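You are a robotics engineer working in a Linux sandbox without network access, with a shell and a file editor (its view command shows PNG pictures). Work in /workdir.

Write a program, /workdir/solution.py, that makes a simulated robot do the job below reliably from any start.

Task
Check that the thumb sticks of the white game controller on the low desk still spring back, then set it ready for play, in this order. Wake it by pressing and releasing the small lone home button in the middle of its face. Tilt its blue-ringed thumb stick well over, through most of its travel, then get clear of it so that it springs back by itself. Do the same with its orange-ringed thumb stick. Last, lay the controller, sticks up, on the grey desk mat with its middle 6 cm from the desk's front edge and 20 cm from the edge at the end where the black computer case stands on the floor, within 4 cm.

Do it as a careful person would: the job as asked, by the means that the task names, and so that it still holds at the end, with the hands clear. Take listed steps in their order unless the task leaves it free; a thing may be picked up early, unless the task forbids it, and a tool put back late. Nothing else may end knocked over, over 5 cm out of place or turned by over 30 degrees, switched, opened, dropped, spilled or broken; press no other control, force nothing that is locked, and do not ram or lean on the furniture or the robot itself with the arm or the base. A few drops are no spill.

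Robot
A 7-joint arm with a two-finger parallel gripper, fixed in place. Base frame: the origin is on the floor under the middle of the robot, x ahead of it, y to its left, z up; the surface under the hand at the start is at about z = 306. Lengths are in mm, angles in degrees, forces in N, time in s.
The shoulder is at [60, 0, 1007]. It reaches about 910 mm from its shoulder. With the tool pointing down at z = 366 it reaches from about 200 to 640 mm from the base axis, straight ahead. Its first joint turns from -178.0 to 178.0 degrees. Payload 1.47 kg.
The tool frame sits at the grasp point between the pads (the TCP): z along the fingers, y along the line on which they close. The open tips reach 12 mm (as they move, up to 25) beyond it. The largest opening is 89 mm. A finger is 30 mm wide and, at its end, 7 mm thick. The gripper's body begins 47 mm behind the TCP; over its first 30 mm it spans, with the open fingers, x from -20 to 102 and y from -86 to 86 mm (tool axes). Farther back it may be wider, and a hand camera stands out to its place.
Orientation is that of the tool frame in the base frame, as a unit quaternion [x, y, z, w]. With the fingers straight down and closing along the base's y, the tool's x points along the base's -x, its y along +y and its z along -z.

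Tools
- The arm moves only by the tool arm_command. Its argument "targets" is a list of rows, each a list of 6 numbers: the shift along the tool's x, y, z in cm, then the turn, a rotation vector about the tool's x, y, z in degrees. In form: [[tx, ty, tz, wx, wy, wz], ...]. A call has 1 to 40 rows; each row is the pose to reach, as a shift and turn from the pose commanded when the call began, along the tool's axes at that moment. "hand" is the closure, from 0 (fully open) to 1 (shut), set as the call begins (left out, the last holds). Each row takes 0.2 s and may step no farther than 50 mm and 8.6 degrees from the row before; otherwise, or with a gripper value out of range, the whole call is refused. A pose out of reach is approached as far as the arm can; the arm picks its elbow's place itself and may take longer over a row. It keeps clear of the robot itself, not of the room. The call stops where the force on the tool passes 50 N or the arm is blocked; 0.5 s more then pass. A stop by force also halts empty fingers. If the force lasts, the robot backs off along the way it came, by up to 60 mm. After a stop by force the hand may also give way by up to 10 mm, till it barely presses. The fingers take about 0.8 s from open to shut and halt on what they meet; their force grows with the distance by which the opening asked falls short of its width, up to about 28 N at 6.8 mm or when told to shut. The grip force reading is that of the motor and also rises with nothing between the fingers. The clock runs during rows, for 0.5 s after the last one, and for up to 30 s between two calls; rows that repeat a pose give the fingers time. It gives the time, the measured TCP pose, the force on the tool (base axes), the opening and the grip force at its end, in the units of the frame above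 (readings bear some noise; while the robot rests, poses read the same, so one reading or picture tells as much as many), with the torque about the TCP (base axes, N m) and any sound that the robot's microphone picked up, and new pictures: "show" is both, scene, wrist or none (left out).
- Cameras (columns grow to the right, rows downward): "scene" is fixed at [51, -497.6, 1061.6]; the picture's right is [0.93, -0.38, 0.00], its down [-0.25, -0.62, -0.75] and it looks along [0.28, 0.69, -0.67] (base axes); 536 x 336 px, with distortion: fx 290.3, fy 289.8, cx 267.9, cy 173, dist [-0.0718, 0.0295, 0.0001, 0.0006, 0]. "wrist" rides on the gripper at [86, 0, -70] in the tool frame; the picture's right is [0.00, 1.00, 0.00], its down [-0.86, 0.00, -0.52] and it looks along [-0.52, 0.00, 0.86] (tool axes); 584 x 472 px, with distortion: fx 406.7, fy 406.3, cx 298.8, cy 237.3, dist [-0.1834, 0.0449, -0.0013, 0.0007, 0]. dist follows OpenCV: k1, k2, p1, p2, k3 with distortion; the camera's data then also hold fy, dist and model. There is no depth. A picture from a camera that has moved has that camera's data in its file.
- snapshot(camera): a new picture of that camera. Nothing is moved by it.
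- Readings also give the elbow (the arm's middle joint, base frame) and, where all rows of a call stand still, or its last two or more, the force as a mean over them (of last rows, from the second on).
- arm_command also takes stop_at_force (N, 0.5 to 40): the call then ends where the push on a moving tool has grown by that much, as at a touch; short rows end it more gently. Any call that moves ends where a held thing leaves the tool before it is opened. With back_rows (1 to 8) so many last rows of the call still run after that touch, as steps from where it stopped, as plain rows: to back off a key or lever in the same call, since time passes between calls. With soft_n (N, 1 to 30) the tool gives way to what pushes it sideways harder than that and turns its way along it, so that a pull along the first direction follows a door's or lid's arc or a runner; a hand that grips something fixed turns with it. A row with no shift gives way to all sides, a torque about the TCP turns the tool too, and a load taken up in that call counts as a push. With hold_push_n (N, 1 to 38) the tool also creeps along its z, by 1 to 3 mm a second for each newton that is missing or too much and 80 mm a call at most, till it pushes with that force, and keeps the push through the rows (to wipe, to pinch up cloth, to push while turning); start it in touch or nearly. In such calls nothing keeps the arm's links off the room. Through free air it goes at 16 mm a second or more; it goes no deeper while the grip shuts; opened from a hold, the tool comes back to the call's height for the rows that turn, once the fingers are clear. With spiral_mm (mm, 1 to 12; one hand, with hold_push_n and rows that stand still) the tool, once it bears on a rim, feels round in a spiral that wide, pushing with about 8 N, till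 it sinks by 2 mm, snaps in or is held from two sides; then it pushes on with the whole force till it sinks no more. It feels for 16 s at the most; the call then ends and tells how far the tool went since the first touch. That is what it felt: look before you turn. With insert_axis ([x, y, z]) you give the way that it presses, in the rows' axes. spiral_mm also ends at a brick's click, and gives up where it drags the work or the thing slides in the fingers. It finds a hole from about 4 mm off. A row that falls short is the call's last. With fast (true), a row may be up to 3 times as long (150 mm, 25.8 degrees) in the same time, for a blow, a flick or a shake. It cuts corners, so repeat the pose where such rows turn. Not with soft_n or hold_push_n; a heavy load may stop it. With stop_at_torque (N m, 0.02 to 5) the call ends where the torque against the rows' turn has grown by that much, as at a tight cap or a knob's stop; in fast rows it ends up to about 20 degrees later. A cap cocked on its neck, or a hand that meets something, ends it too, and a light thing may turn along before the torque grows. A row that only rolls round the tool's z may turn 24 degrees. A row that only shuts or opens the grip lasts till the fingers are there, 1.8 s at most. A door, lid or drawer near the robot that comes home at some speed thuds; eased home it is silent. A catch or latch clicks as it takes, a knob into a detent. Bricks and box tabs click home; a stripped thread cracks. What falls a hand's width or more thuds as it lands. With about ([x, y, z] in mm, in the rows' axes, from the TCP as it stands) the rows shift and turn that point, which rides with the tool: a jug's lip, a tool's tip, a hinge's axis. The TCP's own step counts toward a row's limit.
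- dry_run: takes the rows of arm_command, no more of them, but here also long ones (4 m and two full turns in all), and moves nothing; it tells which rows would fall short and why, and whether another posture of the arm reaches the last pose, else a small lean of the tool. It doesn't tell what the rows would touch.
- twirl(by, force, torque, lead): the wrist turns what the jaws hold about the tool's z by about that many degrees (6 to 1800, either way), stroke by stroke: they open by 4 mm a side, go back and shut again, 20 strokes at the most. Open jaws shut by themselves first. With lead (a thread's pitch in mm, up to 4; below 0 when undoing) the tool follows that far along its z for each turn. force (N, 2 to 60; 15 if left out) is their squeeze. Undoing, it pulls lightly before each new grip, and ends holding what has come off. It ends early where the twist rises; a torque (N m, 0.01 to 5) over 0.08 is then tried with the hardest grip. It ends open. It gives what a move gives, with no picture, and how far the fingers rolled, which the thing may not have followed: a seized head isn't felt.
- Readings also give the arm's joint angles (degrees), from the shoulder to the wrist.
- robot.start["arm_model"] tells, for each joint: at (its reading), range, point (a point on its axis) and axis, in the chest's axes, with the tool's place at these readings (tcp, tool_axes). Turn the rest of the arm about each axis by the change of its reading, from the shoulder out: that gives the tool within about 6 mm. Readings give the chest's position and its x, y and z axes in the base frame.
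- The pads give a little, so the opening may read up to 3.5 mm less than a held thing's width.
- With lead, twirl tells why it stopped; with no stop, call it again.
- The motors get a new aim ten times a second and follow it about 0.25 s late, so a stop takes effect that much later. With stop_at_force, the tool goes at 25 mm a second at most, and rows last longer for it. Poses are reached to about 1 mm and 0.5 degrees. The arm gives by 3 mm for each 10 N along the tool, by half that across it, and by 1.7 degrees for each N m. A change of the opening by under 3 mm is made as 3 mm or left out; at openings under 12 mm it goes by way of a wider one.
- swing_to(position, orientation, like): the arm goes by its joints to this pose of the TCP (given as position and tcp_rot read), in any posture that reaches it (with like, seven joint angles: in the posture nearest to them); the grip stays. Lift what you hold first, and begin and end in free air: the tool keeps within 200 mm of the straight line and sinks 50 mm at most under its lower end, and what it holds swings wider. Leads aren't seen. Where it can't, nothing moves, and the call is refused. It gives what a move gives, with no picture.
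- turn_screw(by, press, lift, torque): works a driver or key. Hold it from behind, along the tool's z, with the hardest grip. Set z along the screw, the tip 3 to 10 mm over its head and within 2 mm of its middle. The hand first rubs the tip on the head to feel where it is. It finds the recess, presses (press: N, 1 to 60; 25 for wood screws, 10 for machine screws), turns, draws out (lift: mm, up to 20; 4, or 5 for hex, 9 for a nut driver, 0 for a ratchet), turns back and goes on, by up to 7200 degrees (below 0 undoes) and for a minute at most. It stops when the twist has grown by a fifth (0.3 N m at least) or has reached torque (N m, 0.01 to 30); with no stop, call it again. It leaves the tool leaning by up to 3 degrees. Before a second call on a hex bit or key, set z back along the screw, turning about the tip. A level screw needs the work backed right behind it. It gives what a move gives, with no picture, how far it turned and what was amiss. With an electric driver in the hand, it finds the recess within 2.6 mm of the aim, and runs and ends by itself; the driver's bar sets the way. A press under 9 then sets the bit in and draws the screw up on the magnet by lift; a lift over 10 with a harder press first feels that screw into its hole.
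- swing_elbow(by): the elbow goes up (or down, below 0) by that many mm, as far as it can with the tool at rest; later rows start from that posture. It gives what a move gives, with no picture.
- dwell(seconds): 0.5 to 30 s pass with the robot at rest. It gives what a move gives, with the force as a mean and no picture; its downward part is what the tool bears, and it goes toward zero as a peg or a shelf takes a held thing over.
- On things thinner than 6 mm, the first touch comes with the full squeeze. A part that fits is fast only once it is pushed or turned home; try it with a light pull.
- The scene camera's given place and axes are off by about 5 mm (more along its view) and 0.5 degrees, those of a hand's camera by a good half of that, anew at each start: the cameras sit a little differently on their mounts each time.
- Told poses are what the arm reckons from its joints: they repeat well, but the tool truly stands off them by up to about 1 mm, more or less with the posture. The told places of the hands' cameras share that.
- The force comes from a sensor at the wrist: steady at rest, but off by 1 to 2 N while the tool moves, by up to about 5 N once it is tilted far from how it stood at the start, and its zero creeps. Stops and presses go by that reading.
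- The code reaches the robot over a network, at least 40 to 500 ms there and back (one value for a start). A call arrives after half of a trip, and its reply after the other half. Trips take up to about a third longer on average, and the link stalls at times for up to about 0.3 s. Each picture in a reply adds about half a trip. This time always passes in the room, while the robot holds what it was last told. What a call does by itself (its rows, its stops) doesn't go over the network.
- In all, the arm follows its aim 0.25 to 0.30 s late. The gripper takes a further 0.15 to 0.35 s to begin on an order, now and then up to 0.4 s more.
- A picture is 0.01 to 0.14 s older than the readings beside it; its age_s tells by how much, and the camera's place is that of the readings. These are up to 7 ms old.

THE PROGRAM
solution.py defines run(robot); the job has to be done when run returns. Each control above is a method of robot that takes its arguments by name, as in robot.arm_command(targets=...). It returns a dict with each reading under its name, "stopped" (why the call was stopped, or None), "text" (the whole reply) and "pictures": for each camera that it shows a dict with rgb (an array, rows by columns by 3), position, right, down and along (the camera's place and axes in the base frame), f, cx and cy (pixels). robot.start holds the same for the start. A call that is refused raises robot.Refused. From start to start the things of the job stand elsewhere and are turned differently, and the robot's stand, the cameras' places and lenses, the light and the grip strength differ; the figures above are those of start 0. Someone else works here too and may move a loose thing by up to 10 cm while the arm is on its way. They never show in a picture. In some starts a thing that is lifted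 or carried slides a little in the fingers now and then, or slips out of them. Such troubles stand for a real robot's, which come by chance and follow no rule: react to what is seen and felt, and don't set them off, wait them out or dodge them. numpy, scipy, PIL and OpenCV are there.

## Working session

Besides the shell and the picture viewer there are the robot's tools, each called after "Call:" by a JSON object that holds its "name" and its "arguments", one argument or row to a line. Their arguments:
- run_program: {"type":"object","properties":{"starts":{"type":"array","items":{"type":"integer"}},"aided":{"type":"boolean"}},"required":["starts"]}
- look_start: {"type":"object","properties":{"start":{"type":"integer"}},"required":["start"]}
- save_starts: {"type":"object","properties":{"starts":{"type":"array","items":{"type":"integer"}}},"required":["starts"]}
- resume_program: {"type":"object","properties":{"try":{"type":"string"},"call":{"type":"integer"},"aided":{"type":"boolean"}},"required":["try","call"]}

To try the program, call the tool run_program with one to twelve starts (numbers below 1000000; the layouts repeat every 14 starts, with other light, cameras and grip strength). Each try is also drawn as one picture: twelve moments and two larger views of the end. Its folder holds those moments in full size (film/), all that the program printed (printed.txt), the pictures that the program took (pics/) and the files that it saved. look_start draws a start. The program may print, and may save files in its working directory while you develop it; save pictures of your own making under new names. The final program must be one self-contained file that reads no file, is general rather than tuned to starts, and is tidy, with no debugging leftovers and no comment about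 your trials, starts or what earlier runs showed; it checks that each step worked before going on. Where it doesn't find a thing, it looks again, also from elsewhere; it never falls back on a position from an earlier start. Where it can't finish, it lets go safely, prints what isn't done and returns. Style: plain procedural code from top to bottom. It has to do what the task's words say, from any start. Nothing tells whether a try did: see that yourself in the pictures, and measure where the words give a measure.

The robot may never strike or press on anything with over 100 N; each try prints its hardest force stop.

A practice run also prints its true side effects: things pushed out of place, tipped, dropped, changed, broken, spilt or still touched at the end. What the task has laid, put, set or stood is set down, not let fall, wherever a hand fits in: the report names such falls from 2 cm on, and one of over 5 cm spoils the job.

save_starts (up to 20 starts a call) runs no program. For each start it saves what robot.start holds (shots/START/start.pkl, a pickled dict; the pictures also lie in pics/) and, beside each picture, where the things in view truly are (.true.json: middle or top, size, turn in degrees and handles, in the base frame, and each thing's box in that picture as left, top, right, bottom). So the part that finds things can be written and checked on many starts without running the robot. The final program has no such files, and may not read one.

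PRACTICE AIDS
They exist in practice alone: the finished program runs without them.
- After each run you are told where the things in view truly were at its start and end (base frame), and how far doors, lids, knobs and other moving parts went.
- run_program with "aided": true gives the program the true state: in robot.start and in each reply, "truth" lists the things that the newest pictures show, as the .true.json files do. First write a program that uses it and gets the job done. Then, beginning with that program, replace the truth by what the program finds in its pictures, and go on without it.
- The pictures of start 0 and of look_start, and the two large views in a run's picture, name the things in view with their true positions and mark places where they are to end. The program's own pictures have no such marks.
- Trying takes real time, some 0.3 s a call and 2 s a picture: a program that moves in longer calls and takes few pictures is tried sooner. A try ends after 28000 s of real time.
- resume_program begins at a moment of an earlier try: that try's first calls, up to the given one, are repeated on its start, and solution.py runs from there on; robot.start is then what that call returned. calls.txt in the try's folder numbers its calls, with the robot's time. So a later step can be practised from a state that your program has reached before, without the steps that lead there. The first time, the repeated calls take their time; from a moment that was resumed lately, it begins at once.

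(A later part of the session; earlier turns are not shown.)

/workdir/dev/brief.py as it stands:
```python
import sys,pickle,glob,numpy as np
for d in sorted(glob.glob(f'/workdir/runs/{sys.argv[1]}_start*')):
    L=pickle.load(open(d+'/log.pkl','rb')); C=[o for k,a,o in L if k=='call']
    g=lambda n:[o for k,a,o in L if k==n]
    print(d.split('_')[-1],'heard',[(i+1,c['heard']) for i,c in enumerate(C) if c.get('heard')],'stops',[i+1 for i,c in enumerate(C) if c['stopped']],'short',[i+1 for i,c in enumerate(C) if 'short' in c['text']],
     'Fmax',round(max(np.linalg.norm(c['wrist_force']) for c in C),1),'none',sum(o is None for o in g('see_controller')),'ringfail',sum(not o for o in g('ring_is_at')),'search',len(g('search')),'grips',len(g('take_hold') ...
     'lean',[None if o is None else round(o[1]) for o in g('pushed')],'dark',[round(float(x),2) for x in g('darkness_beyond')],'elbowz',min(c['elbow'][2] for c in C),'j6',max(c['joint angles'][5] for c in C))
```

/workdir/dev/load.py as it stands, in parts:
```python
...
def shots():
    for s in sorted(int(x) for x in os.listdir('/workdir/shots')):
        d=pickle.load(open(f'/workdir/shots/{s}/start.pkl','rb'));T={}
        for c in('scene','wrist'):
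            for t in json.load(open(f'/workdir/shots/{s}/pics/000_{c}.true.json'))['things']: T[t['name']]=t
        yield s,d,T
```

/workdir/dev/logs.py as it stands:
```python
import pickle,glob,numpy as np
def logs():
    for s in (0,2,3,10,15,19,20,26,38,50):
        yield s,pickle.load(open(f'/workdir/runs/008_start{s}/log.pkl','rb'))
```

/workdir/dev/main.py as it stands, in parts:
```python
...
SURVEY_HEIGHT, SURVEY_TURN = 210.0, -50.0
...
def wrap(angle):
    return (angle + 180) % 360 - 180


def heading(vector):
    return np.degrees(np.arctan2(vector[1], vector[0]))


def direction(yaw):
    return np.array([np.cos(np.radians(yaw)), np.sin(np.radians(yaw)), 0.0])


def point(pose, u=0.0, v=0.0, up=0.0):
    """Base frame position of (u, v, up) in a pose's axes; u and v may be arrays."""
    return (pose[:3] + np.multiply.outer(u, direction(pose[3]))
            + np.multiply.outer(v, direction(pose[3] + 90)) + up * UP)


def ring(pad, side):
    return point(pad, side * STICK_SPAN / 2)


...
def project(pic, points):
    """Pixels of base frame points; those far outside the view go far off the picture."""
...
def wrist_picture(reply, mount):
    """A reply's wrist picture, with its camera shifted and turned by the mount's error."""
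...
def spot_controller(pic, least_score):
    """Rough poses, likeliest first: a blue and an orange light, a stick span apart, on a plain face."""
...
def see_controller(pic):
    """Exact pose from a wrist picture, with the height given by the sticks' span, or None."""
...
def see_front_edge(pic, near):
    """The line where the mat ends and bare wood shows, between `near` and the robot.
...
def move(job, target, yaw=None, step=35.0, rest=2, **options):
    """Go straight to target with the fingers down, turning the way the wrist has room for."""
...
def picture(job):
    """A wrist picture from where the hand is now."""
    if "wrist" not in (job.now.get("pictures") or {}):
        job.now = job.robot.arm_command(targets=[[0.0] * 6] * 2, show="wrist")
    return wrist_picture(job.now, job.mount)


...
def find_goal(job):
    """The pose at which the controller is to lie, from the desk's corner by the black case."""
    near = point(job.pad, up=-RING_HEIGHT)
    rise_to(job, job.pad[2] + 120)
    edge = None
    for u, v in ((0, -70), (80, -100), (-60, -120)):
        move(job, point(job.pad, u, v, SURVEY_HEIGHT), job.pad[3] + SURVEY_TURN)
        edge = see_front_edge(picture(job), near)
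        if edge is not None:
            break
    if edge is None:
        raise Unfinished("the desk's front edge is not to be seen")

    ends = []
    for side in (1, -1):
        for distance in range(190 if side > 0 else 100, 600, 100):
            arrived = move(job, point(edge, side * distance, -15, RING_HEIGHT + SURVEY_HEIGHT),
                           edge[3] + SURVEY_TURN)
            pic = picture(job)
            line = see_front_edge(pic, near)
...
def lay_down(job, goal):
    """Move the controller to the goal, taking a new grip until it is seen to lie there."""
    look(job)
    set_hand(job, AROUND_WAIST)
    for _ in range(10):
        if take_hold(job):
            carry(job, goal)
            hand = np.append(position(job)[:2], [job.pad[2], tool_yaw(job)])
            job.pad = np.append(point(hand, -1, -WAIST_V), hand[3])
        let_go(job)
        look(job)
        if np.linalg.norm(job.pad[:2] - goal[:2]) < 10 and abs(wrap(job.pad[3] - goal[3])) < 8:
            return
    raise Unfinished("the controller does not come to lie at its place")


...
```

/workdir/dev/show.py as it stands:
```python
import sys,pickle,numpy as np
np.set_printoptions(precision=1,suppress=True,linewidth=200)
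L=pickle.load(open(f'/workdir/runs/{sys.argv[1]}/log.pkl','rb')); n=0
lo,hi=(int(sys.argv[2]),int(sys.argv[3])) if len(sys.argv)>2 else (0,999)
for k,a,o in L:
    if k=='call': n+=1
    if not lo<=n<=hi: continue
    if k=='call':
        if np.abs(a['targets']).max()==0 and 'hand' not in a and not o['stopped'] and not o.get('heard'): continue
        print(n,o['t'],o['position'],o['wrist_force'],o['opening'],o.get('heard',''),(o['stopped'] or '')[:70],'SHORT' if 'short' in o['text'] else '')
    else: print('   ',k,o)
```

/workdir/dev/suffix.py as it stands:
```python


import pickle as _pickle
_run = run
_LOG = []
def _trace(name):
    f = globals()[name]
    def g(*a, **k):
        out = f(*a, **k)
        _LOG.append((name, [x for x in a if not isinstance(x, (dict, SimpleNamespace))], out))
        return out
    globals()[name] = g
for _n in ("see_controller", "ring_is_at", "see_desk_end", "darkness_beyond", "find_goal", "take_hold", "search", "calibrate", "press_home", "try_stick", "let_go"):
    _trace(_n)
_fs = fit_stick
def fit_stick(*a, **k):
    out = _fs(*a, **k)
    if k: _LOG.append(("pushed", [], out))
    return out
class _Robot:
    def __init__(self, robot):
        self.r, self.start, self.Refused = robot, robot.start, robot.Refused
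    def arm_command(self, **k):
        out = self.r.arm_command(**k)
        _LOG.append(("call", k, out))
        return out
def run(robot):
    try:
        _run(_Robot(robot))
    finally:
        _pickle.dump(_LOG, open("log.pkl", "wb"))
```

View /workdir/dev/a.png

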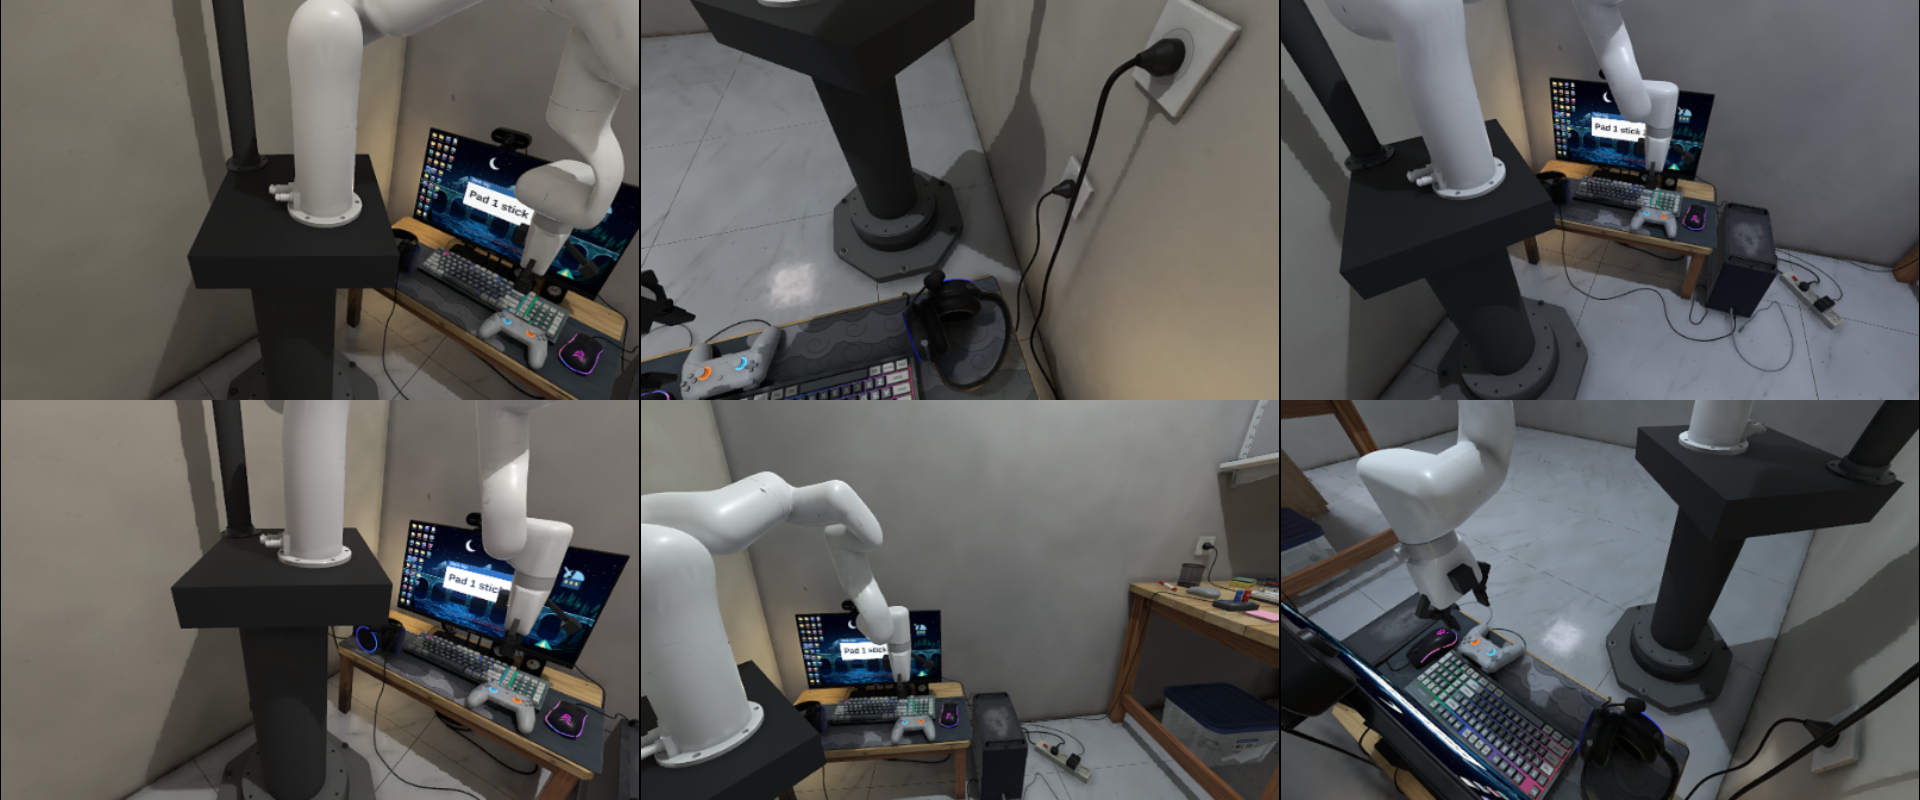

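```bash
cd /workdir && cat > /tmp/a.py <<'E'
import cv2,glob,numpy as np,pickle
rows=[]
for d,box in(('runs/010_start101',(400,110,640,290)),('runs/010_start103',(250,50,450,200))):
    F=sorted(glob.glob(d+'/film/*')); r=[]
    for f in F[3:11]:
        im=cv2.resize(cv2.imread(f)[box[1]:box[3],box[0]:box[2]],(440,330),interpolation=cv2.INTER_CUBIC); cv2.putText(im,f.split('_')[-1],(5,25),0,0.8,(0,255,255),2); r.append(im)
    rows+=[np.hstack(r[:4]),np.hstack(r[4:])]
    L=pickle.load(open(d+'/log.pkl','rb')); print([(o['t'],o['heard']) for k,a,o in L if k=='call' and o.get('heard')])
cv2.imwrite('dev/a.png',np.vstack(rows))
E
python3 /tmp/a.py
```

```text
[(64.4, 'click'), (80.0, 'thud'), (95.7, 'thud')]
[(64.5, 'click'), (80.1, 'thud'), (96.4, 'thud')]
```

View /workdir/dev/a.png

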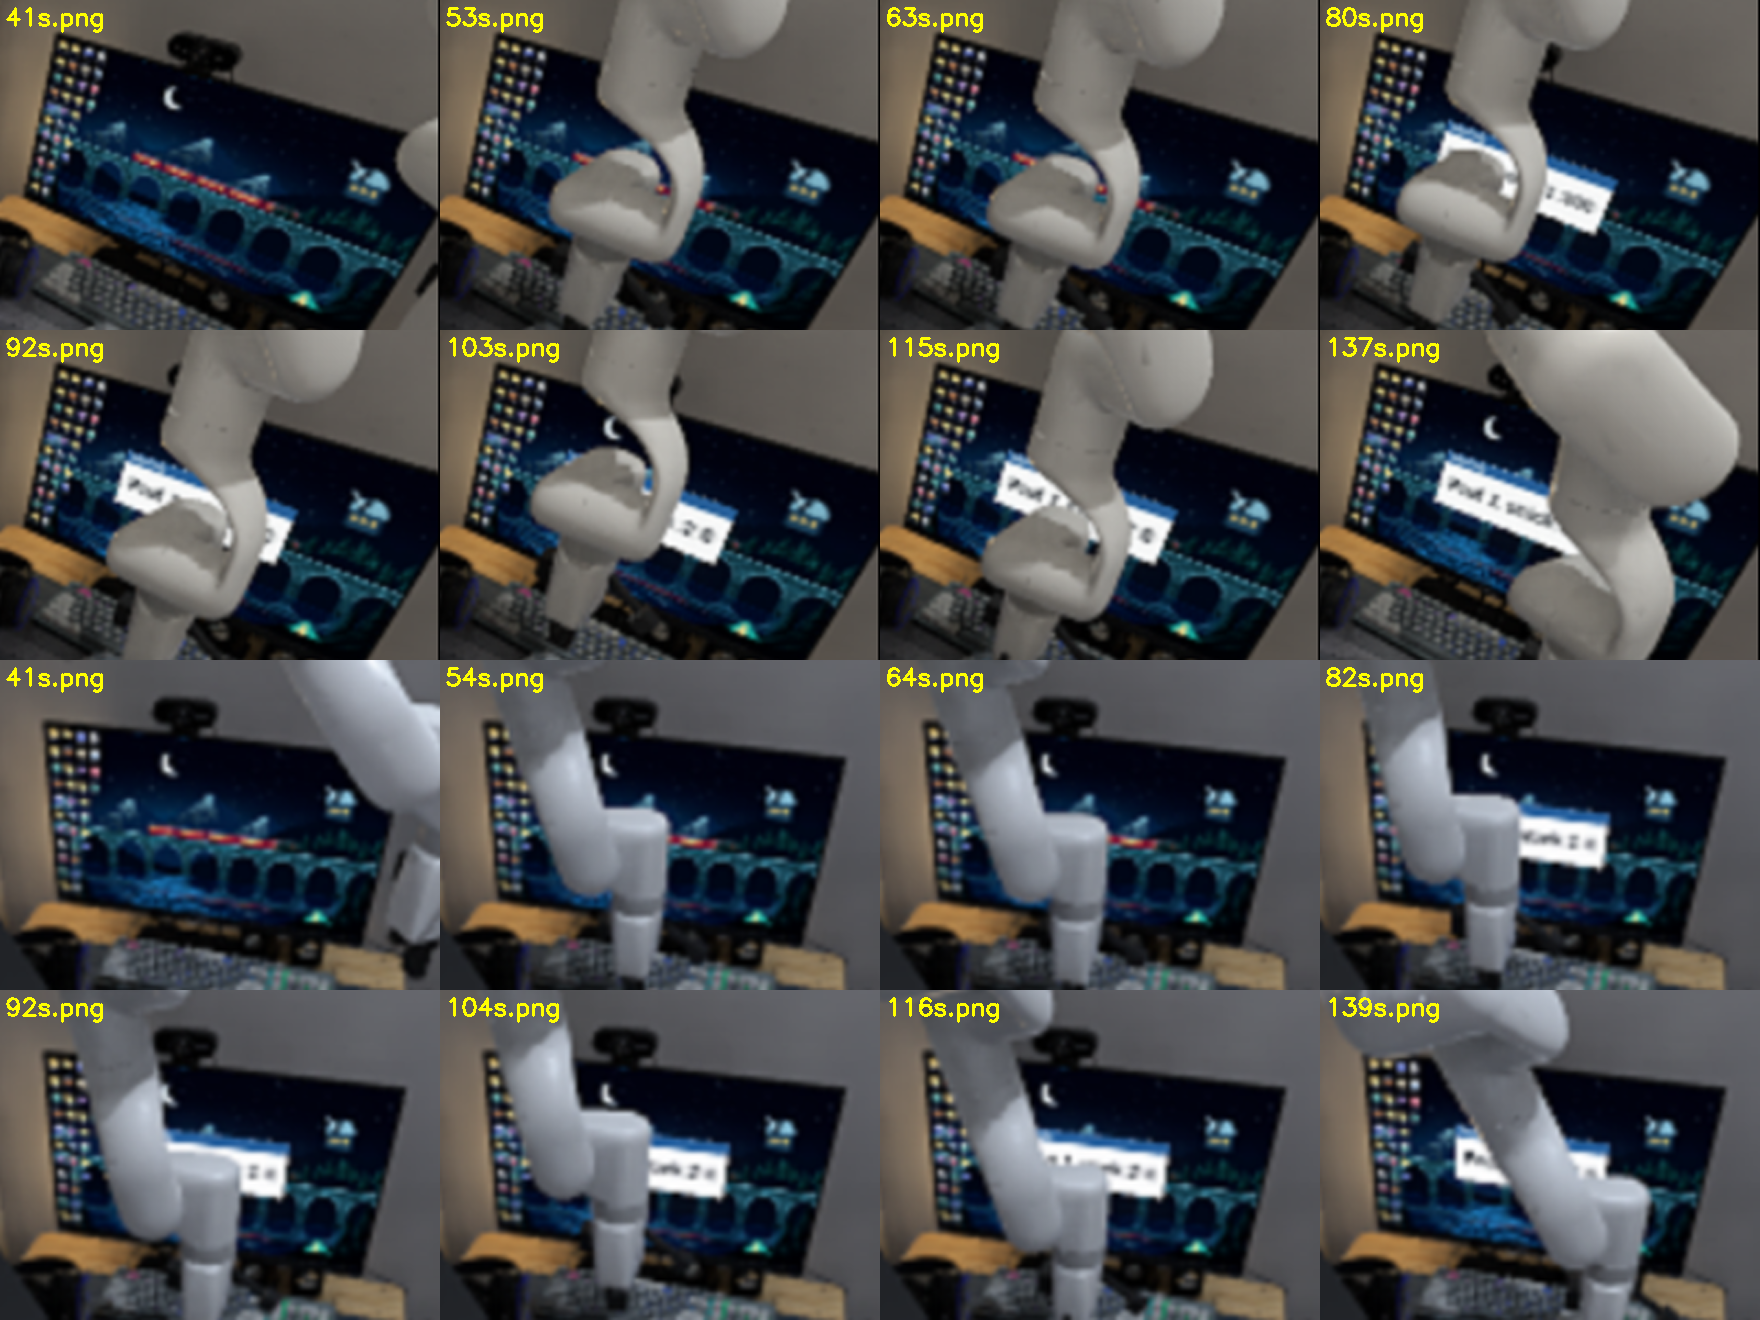

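```bash
cd /workdir && python3 - <<'E'
s=open('dev/main.py').read()
s=s.replace('''    edge = None
    for u, v in ((0, -70), (80, -100), (-60, -120)):
        move(job, point(job.pad, u, v, SURVEY_HEIGHT), job.pad[3] + SURVEY_TURN)
        edge = see_front_edge(picture(job), near)
        if edge is not None:
            break
    if edge is None:
''','''    facing = np.append(job.pad[:3], heading(near) - 90)
    for u, v in ((20, -70), (100, -70), (-30, -120)):
        move(job, point(facing, u, v, SURVEY_HEIGHT), job.pad[3] + SURVEY_TURN)
        edge = see_front_edge(picture(job), near)
        if edge is not None:
            break
    else:
''')
s=s.replace('''        if np.linalg.norm(job.pad[:2] - goal[:2]) < 10 and abs(wrap(job.pad[3] - goal[3])) < 8:
''','''        off = job.pad - goal
        if np.linalg.norm(off[:2]) < 10 and abs(off[2]) < 4 and abs(wrap(off[3])) < 8:
''')
open('dev/main.py','w').write(s)
E
cat > /tmp/a.py <<'E'
import sys,time,glob,pickle,cv2; sys.path.insert(0,'/workdir/dev')
from logs import *; from load import *; import main as S
np.set_printoptions(precision=1,suppress=True,linewidth=200)
def tr(T):
    g=T['game controller']; p=np.append(g['centre'],g['yaw']); return np.append(S.point(p,-1.8,13.3,22),g['yaw'])
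def hide(pic,t,sides):
    pic=dict(pic); im=pic['rgb'].copy()
    for side in sides:
        o=S.project(pic,[S.ring(t,side)+22*S.direction(a) for a in range(0,360,20)])
        if np.abs(o).max()<5000:
            m=cv2.fillConvexPoly(np.zeros(im.shape[:2],np.uint8),np.int32(o),1)>0
            im[m]=im[m].min(-1,keepdims=True)
    pic['rgb']=im; return pic
n=f=0
def test(name,r,t):
    global n,f
    for sides in((-1,),(1,)):
        w=S.see_controller(hide(S.wrist_picture(r,np.zeros(6)),t,sides)); n+=1
        if w is not None: f+=1; print(name,sides,w-t)
        if 'scene' in r['pictures']:
            c=S.spot_controller(hide(r['pictures']['scene'],t,sides),12)
            if c: print(name,'scene',sides,c[0]-t)
for s,d,T in shots(): test(s,d,tr(T))
for s,L in logs():
    for tag,r in L:
        if tag in('first','s1','c2','c4'): test((s,tag),r,tr({x['name']:x for x in r['truth']}))
print(n,f)
E
time python3 /tmp/a.py
```

```text
14 scene (-1,) [  8.9 -18.7  -1.    1.6]
14 scene (1,) [  8.9 -18.7  -1.   -1.3]
17 scene (-1,) [ 15.9  23.3  -1.  -15.9]
17 scene (1,) [12.9 21.3 -1.  13. ]
23 scene (1,) [ 2.9 24.3 -1.   9. ]
25 scene (-1,) [11.9 36.3 -1.  -2.7]
25 scene (1,) [11.9 36.3 -1.   2.7]
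34 scene (-1,) [-19.1 -10.7  -1.    9.7]
34 scene (1,) [-17.1  -9.7  -1.   -5.7]
40 scene (-1,) [ -2.1 -18.7  -1.   11.3]
40 scene (1,) [ -2.1 -18.7  -1.   -8.8]
43 scene (-1,) [ 7.9 31.3 -1.  -6.1]
43 scene (1,) [ 8.9 31.3 -1.   9. ]
46 scene (-1,) [ 21.9  17.3  -1.  -13. ]
46 scene (1,) [20.9 15.3 -1.   8.1]
51 scene (-1,) [-5.1 27.3 -1.  -3.7]
51 scene (1,) [-5.1 26.3 -1.   6.3]
188 0
real	0m42.611s
user	0m40.581s
sys	0m3.619s
```

```bash
cd /workdir && cat > dev/inject.py <<'E'

_look = look
_count = [0]
def look(job, *a, **k):
    _count[0] += 1
    n = _count[0]
    if n == 2:
        job.pad = np.append(point(job.pad, 90, -10), job.pad[3] + 15)
    if n == 6:
        job.pad = np.append(point(job.pad, -95, 0), job.pad[3])
    _look(job, *a, **k)
    if n == 4:
        job.pad = np.append(point(job.pad, -70, 0), job.pad[3])
    if n == 6:
        job.pad = np.append(point(job.pad, 56, 0), job.pad[3])
    if n == 11:
        job.pad = np.append(point(job.pad, 30, -8), job.pad[3] - 12)
_blank = [3]
_cmd = _Robot.arm_command
def _arm(self, **k):
    out = _cmd(self, **k)
    if out.get("pictures") and _blank[0] > 0:
        _blank[0] -= 1
        for p in out["pictures"].values():
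            p["rgb"] = np.full_like(p["rgb"], 90)
    return out
_Robot.arm_command = _arm
E
cat dev/main.py dev/suffix.py dev/inject.py > solution.py
```

```text
(no output)
```

Call:
{"name": "run_program", "arguments": {
  "starts": [1,50]
}}

```text
start 1: the program ran to its end; ended at 249 s after 115 calls; force stops 0; side effects: none; picture: runs/011_start1/film.png
truly, at the start (base frame, mm): controller home button middle [464.0, 217.0, 351.0], slid to -0.0 (shut 0.0, open 2.0); blue thumb stick middle [433.0, 229.0, 360.0], turned to -0.0 degrees (shut 0.0, open 22.0); game controller middle [445.0, 198.0, 330.0], turned -45.0 degrees; desk mat top [559.0, 85.0, 309.0], turned -45.0 degrees; extension lead plug middle [52.0, 527.0, 760.0], turned 39.0 degrees; lamp plug middle [13.0, 495.0, 500.0], turned 39.0 degrees; headset middle [286.0, 431.0, 370.0], turned -45.0 degrees; lamp cord middle [116.0, 491.0, 359.0]; webcam middle [547.0, 400.0, 695.0], turned -45.0 degrees; webcam head middle [543.0, 395.0, 739.0], turned to -0.0 degrees (shut -60.0, open 60.0); shift key middle [403.0, 378.0, 333.0], slid to -0.0 (shut 0.0, open 4.0); menu key middle [400.0, 355.0, 332.0], slid to -0.0 (shut 0.0, open 4.0); caps lock key middle [413.0, 394.0, 334.0], slid to -0.0 (shut 0.0, open 4.0); tab key middle [425.0, 408.0, 335.0], slid to -0.0 (shut 0.0, open 4.0); alt key middle [416.0, 338.0, 332.0], slid to -0.0 (shut 0.0, open 4.0); letter z key middle [424.0, 356.0, 333.0], slid to -0.0 (shut 0.0, open 4.0)
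truly, at the end (base frame, mm): controller home button middle [557.0, 126.0, 351.0], slid to -0.0 (shut 0.0, open 2.0); blue thumb stick middle [526.0, 138.0, 360.0], turned to -0.1 degrees (shut 0.0, open 22.0); orange thumb stick middle [566.0, 98.0, 360.0], turned to 0.0 degrees (shut 0.0, open 22.0); game controller middle [538.0, 107.0, 330.0], turned -45.0 degrees; desk mat top [559.0, 85.0, 309.0], turned -45.0 degrees; direction pad middle [519.0, 157.0, 351.0], slid to -0.0 (shut 0.0, open 2.0); back bumper middle [542.0, 168.0, 346.0], slid to -0.0 (shut 0.0, open 1.0); controller three button middle [581.0, 94.0, 351.0], slid to -0.0 (shut 0.0, open 2.0); controller one button middle [581.0, 82.0, 351.0], slid to -0.0 (shut 0.0, open 2.0); controller four button middle [593.0, 95.0, 351.0], slid to -0.0 (shut 0.0, open 2.0); brake trigger middle [542.0, 174.0, 337.0], slid to -0.0 (shut 0.0, open 4.0); controller two button middle [593.0, 83.0, 351.0], slid to -0.0 (shut 0.0, open 2.0); next bumper middle [599.0, 111.0, 346.0], slid to -0.0 (shut 0.0, open 1.0); back arrow key middle [566.0, 182.0, 332.0], slid to -0.0 (shut 0.0, open 4.0); down arrow key middle [579.0, 169.0, 332.0], slid to -0.0 (shut 0.0, open 4.0); forward arrow key middle [592.0, 155.0, 332.0], slid to -0.0 (shut 0.0, open 4.0)
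truly, parts that move: controller home button slides from 0 (shut) to 2 (open) mm: -0 at the start, -0 to -0 on the way, -0 at the end; blue thumb stick turns from 0 (shut) to 22 (open) degrees: -0 at the start, -1.3 to 22 on the way, -0.1 at the end; webcam head turns from -60 (shut) to 60 (open) degrees: -0 at the start, -0 to -0 on the way, -0 at the end; shift key slides from 0 (shut) to 4 (open) mm: -0 at the start, -0 to -0 on the way, -0 at the end; menu key slides from 0 (shut) to 4 (open) mm: -0 at the start, -0 to -0 on the way, -0 at the end; caps lock key slides from 0 (shut) to 4 (open) mm: -0 at the start, -0 to -0 on the way, -0 at the end; tab key slides from 0 (shut) to 4 (open) mm: -0 at the start, -0 to -0 on the way, -0 at the end; alt key slides from 0 (shut) to 4 (open) mm: -0 at the start, -0 to -0 on the way, -0 at the end
Done: the controller is awake, both sticks spring back, and it lies at its place.

start 50: the program ran to its end; ended at 76 s after 55 calls; force stops 0; side effects: none; picture: runs/011_start50/film.png
truly, at the start (base frame, mm): blue thumb stick middle [468.0, 194.0, 360.0], turned to -0.0 degrees (shut 0.0, open 22.0); orange thumb stick middle [508.0, 154.0, 360.0], turned to -0.0 degrees (shut 0.0, open 22.0); game controller middle [480.0, 163.0, 330.0], turned -45.0 degrees; desk mat top [594.0, 50.0, 309.0], turned -45.0 degrees; headset middle [321.0, 396.0, 370.0], turned -45.0 degrees; lamp cord middle [152.0, 455.0, 359.0]; control key middle [419.0, 336.0, 332.0], slid to -0.0 (shut 0.0, open 4.0); shift key middle [439.0, 342.0, 333.0], slid to -0.0 (shut 0.0, open 4.0); menu key middle [435.0, 319.0, 332.0], slid to -0.0 (shut 0.0, open 4.0); caps lock key middle [449.0, 358.0, 334.0],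 slid to -0.0 (shut 0.0, open 4.0); tab key middle [461.0, 373.0, 335.0], slid to -0.0 (shut 0.0, open 4.0); alt key middle [451.0, 303.0, 332.0], slid to -0.0 (shut 0.0, open 4.0); letter z key middle [460.0, 320.0, 333.0], slid to -0.0 (shut 0.0, open 4.0); letter a key middle [467.0, 340.0, 334.0], slid to -0.0 (shut 0.0, open 4.0); accent key middle [471.0, 389.0, 336.0], slid to -0.0 (shut 0.0, open 4.0); letter q key middle [477.0, 356.0, 335.0], slid to -0.0 (shut 0.0, open 4.0)
truly, at the end (base frame, mm): controller home button middle [499.0, 182.0, 351.0], slid to -0.0 (shut 0.0, open 2.0); blue thumb stick middle [468.0, 194.0, 360.0], turned to -0.0 degrees (shut 0.0, open 22.0); orange thumb stick middle [508.0, 154.0, 360.0], turned to -0.0 degrees (shut 0.0, open 22.0); game controller middle [480.0, 163.0, 330.0], turned -45.0 degrees; desk mat top [594.0, 50.0, 309.0], turned -45.0 degrees; direction pad middle [461.0, 213.0, 351.0], slid to -0.0 (shut 0.0, open 2.0); controller three button middle [523.0, 149.0, 351.0], slid to -0.0 (shut 0.0, open 2.0); controller one button middle [522.0, 137.0, 351.0], slid to -0.0 (shut 0.0, open 2.0); back bumper middle [484.0, 223.0, 346.0], slid to -0.0 (shut 0.0, open 1.0); controller four button middle [535.0, 150.0, 351.0], slid to -0.0 (shut 0.0, open 2.0); controller two button middle [534.0, 138.0, 351.0], slid to -0.0 (shut 0.0, open 2.0); next bumper middle [541.0, 167.0, 346.0], slid to -0.0 (shut 0.0, open 1.0); brake trigger middle [485.0, 230.0, 337.0], slid to -0.0 (shut 0.0, open 4.0); throttle trigger middle [547.0, 168.0, 337.0], slid to -0.0 (shut 0.0, open 4.0); second alt key middle [548.0, 202.0, 332.0], slid to -0.0 (shut 0.0, open 4.0); space key middle [499.0, 252.0, 332.0], slid to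 -0.0 (shut 0.0, open 4.0)
truly, parts that move: blue thumb stick turns from 0 (shut) to 22 (open) degrees: -0 at the start, -0 to -0 on the way, -0 at the end; orange thumb stick turns from 0 (shut) to 22 (open) degrees: -0 at the start, -0 to -0 on the way, -0 at the end; control key slides from 0 (shut) to 4 (open) mm: -0 at the start, -0 to -0 on the way, -0 at the end; shift key slides from 0 (shut) to 4 (open) mm: -0 at the start, -0 to -0 on the way, -0 at the end; menu key slides from 0 (shut) to 4 (open) mm: -0 at the start, -0 to -0 on the way, -0 at the end; caps lock key slides from 0 (shut) to 4 (open) mm: -0 at the start, -0 to -0 on the way, -0 at the end; tab key slides from 0 (shut) to 4 (open) mm: -0 at the start, -0 to -0 on the way, -0 at the end; alt key slides from 0 (shut) to 4 (open) mm: -0 at the start, -0 to -0 on the way, -0 at the end
Stopped: the home button does not click. Not done: wake the controller, try the blue stick, try the orange stick, lay it on the mat.
```

```bash
cd /workdir && python3 dev/brief.py 011; python3 dev/show.py 011_start50 14 60
```

```text
start1 heard [(47, 'click'), (72, 'thud'), (82, 'thud')] stops [110] short [] Fmax 5.5 none 8 ringfail 3 search 4 grips 2 lean [20, 20] dark [0.59] elbowz 904.1 j6 31.6
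start50 heard [] stops [] short [10, 16, 19, 21, 23, 26, 28, 31, 33, 35, 37, 39, 41, 43, 46, 48, 50, 52, 55] Fmax 1.0 none 3 ringfail 2 search 1 grips 0 lean [] dark [-0.64, 0.6] elbowz 908.1 j6 11.5
14 27.5 [490.7, 173.4, 481.4] [0.1, -0.3, -0.3] 88.8   
    see_controller [489.7 174.3 351.4 -45.1]
16 30.4 [483.1, 180.1, 461.8] [0.2, -0.4, -0.2] 88.8   SHORT
    see_controller [489.6 173.9 350.7 -45.3]
    calibrate None
18 33.1 [483.1, 180.7, 471.3] [0.5, -0.4, 0.0] 88.8   
19 33.9 [482.9, 179.3, 472.4] [-0.2, -0.2, -0.4] 88.8   SHORT
21 36.4 [484.8, 169.5, 477.3] [-0.1, -0.9, -0.3] 88.8   SHORT
    see_desk_end 48.0
    darkness_beyond -0.6356456
23 38.9 [476.3, 170.6, 482.9] [0.1, -0.3, -0.1] 88.8   SHORT
    see_desk_end -56.0
    darkness_beyond 0.5956974
    find_goal [589.   73.9 351.4 -45.2]
25 43.6 [476.4, 170.5, 482.8] [0.0, -0.2, 0.1] 0.0   
26 44.4 [476.4, 170.5, 482.8] [0.1, -0.1, -0.3] 0.0   SHORT
    see_controller [488.  173.7 351.6 -45. ]
28 46.6 [475.4, 171.2, 482.8] [0.1, 0.0, -0.2] 0.0   SHORT
    ring_is_at False
30 49.3 [474.7, 170.2, 483.3] [0.5, 0.0, -0.1] 0.0   
31 50.1 [474.6, 170.2, 483.3] [0.2, 0.0, -0.1] 0.0   SHORT
    see_controller [488.1 173.6 351.5 -45. ]
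33 52.4 [474.6, 170.2, 483.3] [0.4, -0.2, 0.1] 0.0   SHORT
    see_controller [488.1 173.6 351.4 -45. ]
35 54.6 [474.3, 171.5, 482.1] [0.2, -0.2, -0.1] 0.0   SHORT
    ring_is_at True
37 56.5 [474.1, 171.3, 482.0] [0.0, -0.6, 0.3] 0.0   SHORT
38 57.9 [473.2, 169.9, 483.1] [0.2, -0.7, 0.0] 0.0   
39 58.7 [473.2, 169.9, 483.0] [0.0, -0.8, -0.2] 0.0   SHORT
    see_controller [487.9 173.5 351.5 -45.1]
41 60.9 [473.2, 169.9, 483.0] [-0.2, -0.5, -0.2] 0.0   SHORT
    see_controller [487.9 173.5 351.5 -45. ]
43 63.1 [473.1, 170.4, 482.1] [0.0, -0.1, -0.7] 0.0   SHORT
    ring_is_at False
45 65.4 [474.9, 170.4, 482.8] [0.5, 0.1, -0.3] 0.0   
46 66.2 [474.9, 170.7, 483.0] [0.1, -0.1, -0.4] 0.0   SHORT
    see_controller [488.1 173.6 351.5 -45. ]
48 68.4 [474.9, 170.7, 483.0] [0.4, -0.3, -0.1] 0.0   SHORT
    see_controller [488.1 173.6 351.5 -45. ]
50 70.5 [475.0, 172.1, 483.2] [0.2, -0.3, -0.3] 0.0   SHORT
    ring_is_at True
52 72.5 [475.5, 172.8, 482.6] [0.6, 0.0, -0.3] 0.0   SHORT
53 73.7 [475.0, 171.8, 482.8] [0.4, -0.2, -0.2] 0.0   
54 75.0 [475.5, 173.3, 483.9] [0.3, -0.1, 0.0] 0.0   
    let_go None
55 75.8 [475.6, 173.9, 488.3] [0.2, 0.1, -0.2] 0.0   SHORT
```

```bash
cd /workdir && cat > /tmp/a.py <<'E'
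import pickle,numpy as np
from scipy.spatial.transform import Rotation as Rot
L=pickle.load(open('runs/011_start50/log.pkl','rb')); C=[(a,o) for k,a,o in L if k=='call']
for i,(a,o) in enumerate(C[:22]):
    x=Rot.from_quat(o['tcp_rot']).as_matrix()[:,0]
    print(i+1,o['position'],round(np.degrees(np.arctan2(x[1],x[0]))),len(a['targets']),np.round(a['targets'][-1],0).tolist(),[int(j) for j in o['joint angles']],o["joints allow a turn about the tool's z of"] if "joints allow a turn about the tool's z of" in o else None,o['stopped'])
for i in(9,15,18): print(i+1,[l for l in C[i][1]['text'].split('\n') if 'short' in l])
E
python3 /tmp/a.py
```

```text
1 [272.9, 357.7, 568.1] 180 3 [0.0, 0.0, 0.0, -0.0, 0.0, -0.0] [36, 52, 13, 123, -64, 11, -70] [350.0, -110.0] None
2 [272.9, 357.8, 568.1] 180 3 [0.0, 0.0, 0.0, -0.0, 0.0, 0.0] [36, 52, 13, 123, -64, 11, -70] [350.0, -110.0] None
3 [272.9, 357.8, 568.1] 180 3 [0.0, 0.0, 0.0, -0.0, 0.0, 0.0] [36, 52, 13, 123, -64, 11, -70] [350.0, -110.0] None
4 [350.3, -0.1, 559.7] 127 13 [-8.0, -36.0, 1.0, 0.0, 0.0, 53.0] [33, 65, -39, 139, -66, -38, -52] [360.0, -160.0] None
5 [350.0, 0.1, 561.9] 127 3 [0.0, -0.0, -0.0, -0.0, -0.0, 0.0] [34, 65, -39, 140, -64, -39, -53] [360.0, -160.0] None
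6 [303.7, 175.4, 560.5] 157 8 [17.0, 7.0, 0.0, 0.0, 0.0, -30.0] [57, 57, -29, 139, -64, -28, -55] [360.0, -160.0] None
7 [418.4, 149.2, 561.0] 147 6 [-12.0, 2.0, -0.0, -0.0, -0.0, 10.0] [44, 64, -33, 111, -104, -30, -12] [190.0, -220.0] None
8 [418.3, 149.3, 561.1] 147 2 [0.0, 0.0, 0.0, 0.0, 0.0, 0.0] [44, 64, -33, 111, -104, -30, -12] [190.0, -220.0] None
9 [455.5, 162.0, 533.6] 14 17 [-2.0, 3.0, 3.0, 0.0, 0.0, 133.0] [51, 81, -45, 96, -96, -45, 127] [40.0, -360.0] None
10 [467.7, 167.6, 525.4] -31 16 [3.0, -0.0, 2.0, -0.0, 0.0, 109.0] [56, 90, -54, 91, -88, -54, 175] [0.0, -360.0] None
11 [468.2, 167.6, 525.9] -30 2 [0.0, 0.0, 0.0, 0.0, 0.0, 0.0] [56, 90, -54, 91, -88, -54, 175] [0.0, -360.0] None
12 [546.2, 102.6, 482.3] 20 9 [10.0, 2.0, 4.0, -0.0, -0.0, -50.0] [32, 104, -59, 52, -97, -57, 138] [30.0, -340.0] None
13 [546.2, 102.5, 482.3] 20 2 [0.0, 0.0, 0.0, 0.0, 0.0, 0.0] [32, 104, -59, 52, -97, -57, 138] [30.0, -340.0] None
14 [490.7, 173.4, 481.4] 5 5 [-3.0, -9.0, 0.0, -0.0, 0.0, 15.0] [50, 99, -55, 72, -91, -53, 149] [20.0, -360.0] None
15 [490.7, 173.7, 481.4] 5 2 [0.0, 0.0, 0.0, 0.0, 0.0, 0.0] [50, 99, -55, 72, -91, -53, 149] [20.0, -360.0] None
16 [483.1, 180.1, 461.8] -20 9 [-1.0, -1.0, 4.0, 0.0, -0.0, 50.0] [49, 101, -53, 70, -90, -51, 175] [0.0, -350.0] None
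17 [483.2, 180.0, 461.9] -20 2 [0.0, 0.0, 0.0, 0.0, 0.0, 0.0] [49, 101, -53, 70, -90, -51, 175] [0.0, -350.0] None
18 [483.1, 180.7, 471.3] -20 3 [0.0, -0.0, -1.0, -0.0, -0.0, 0.0] [50, 99, -53, 72, -90, -52, 174] [0.0, -350.0] None
19 [482.9, 179.3, 472.4] -21 12 [-3.0, 6.0, -9.0, -0.0, 0.0, 75.0] [51, 100, -54, 73, -89, -53, 174] [0.0, -350.0] None
20 [482.9, 179.6, 472.5] -21 2 [0.0, 0.0, 0.0, 0.0, 0.0, 0.0] [51, 100, -54, 73, -89, -53, 174] [0.0, -350.0] None
21 [484.8, 169.5, 477.3] -24 12 [15.0, 15.0, -9.0, -0.0, 0.0, 75.0] [48, 95, -49, 76, -93, -49, 175] [0.0, -360.0] None
22 [485.3, 170.2, 477.5] -24 2 [0.0, 0.0, 0.0, 0.0, 0.0, 0.0] [48, 95, -49, 76, -93, -49, 175] [0.0, -360.0] None
10 ['out of reach, approached as far as the arm can: row 7 (row 7: joint 7 at its end (1 is at the shoulder); short by 4.0 mm and 10.0 degrees)']
16 ['out of reach, approached as far as the arm can: row 4 (row 4: joint 7 at its end (1 is at the shoulder); short by 3.0 mm and 4.0 degrees)']
19 ['out of reach, approached as far as the arm can: row 1 (row 1: joint 7 at its end (1 is at the shoulder); short by 10.0 mm and 7.0 degrees)']
```

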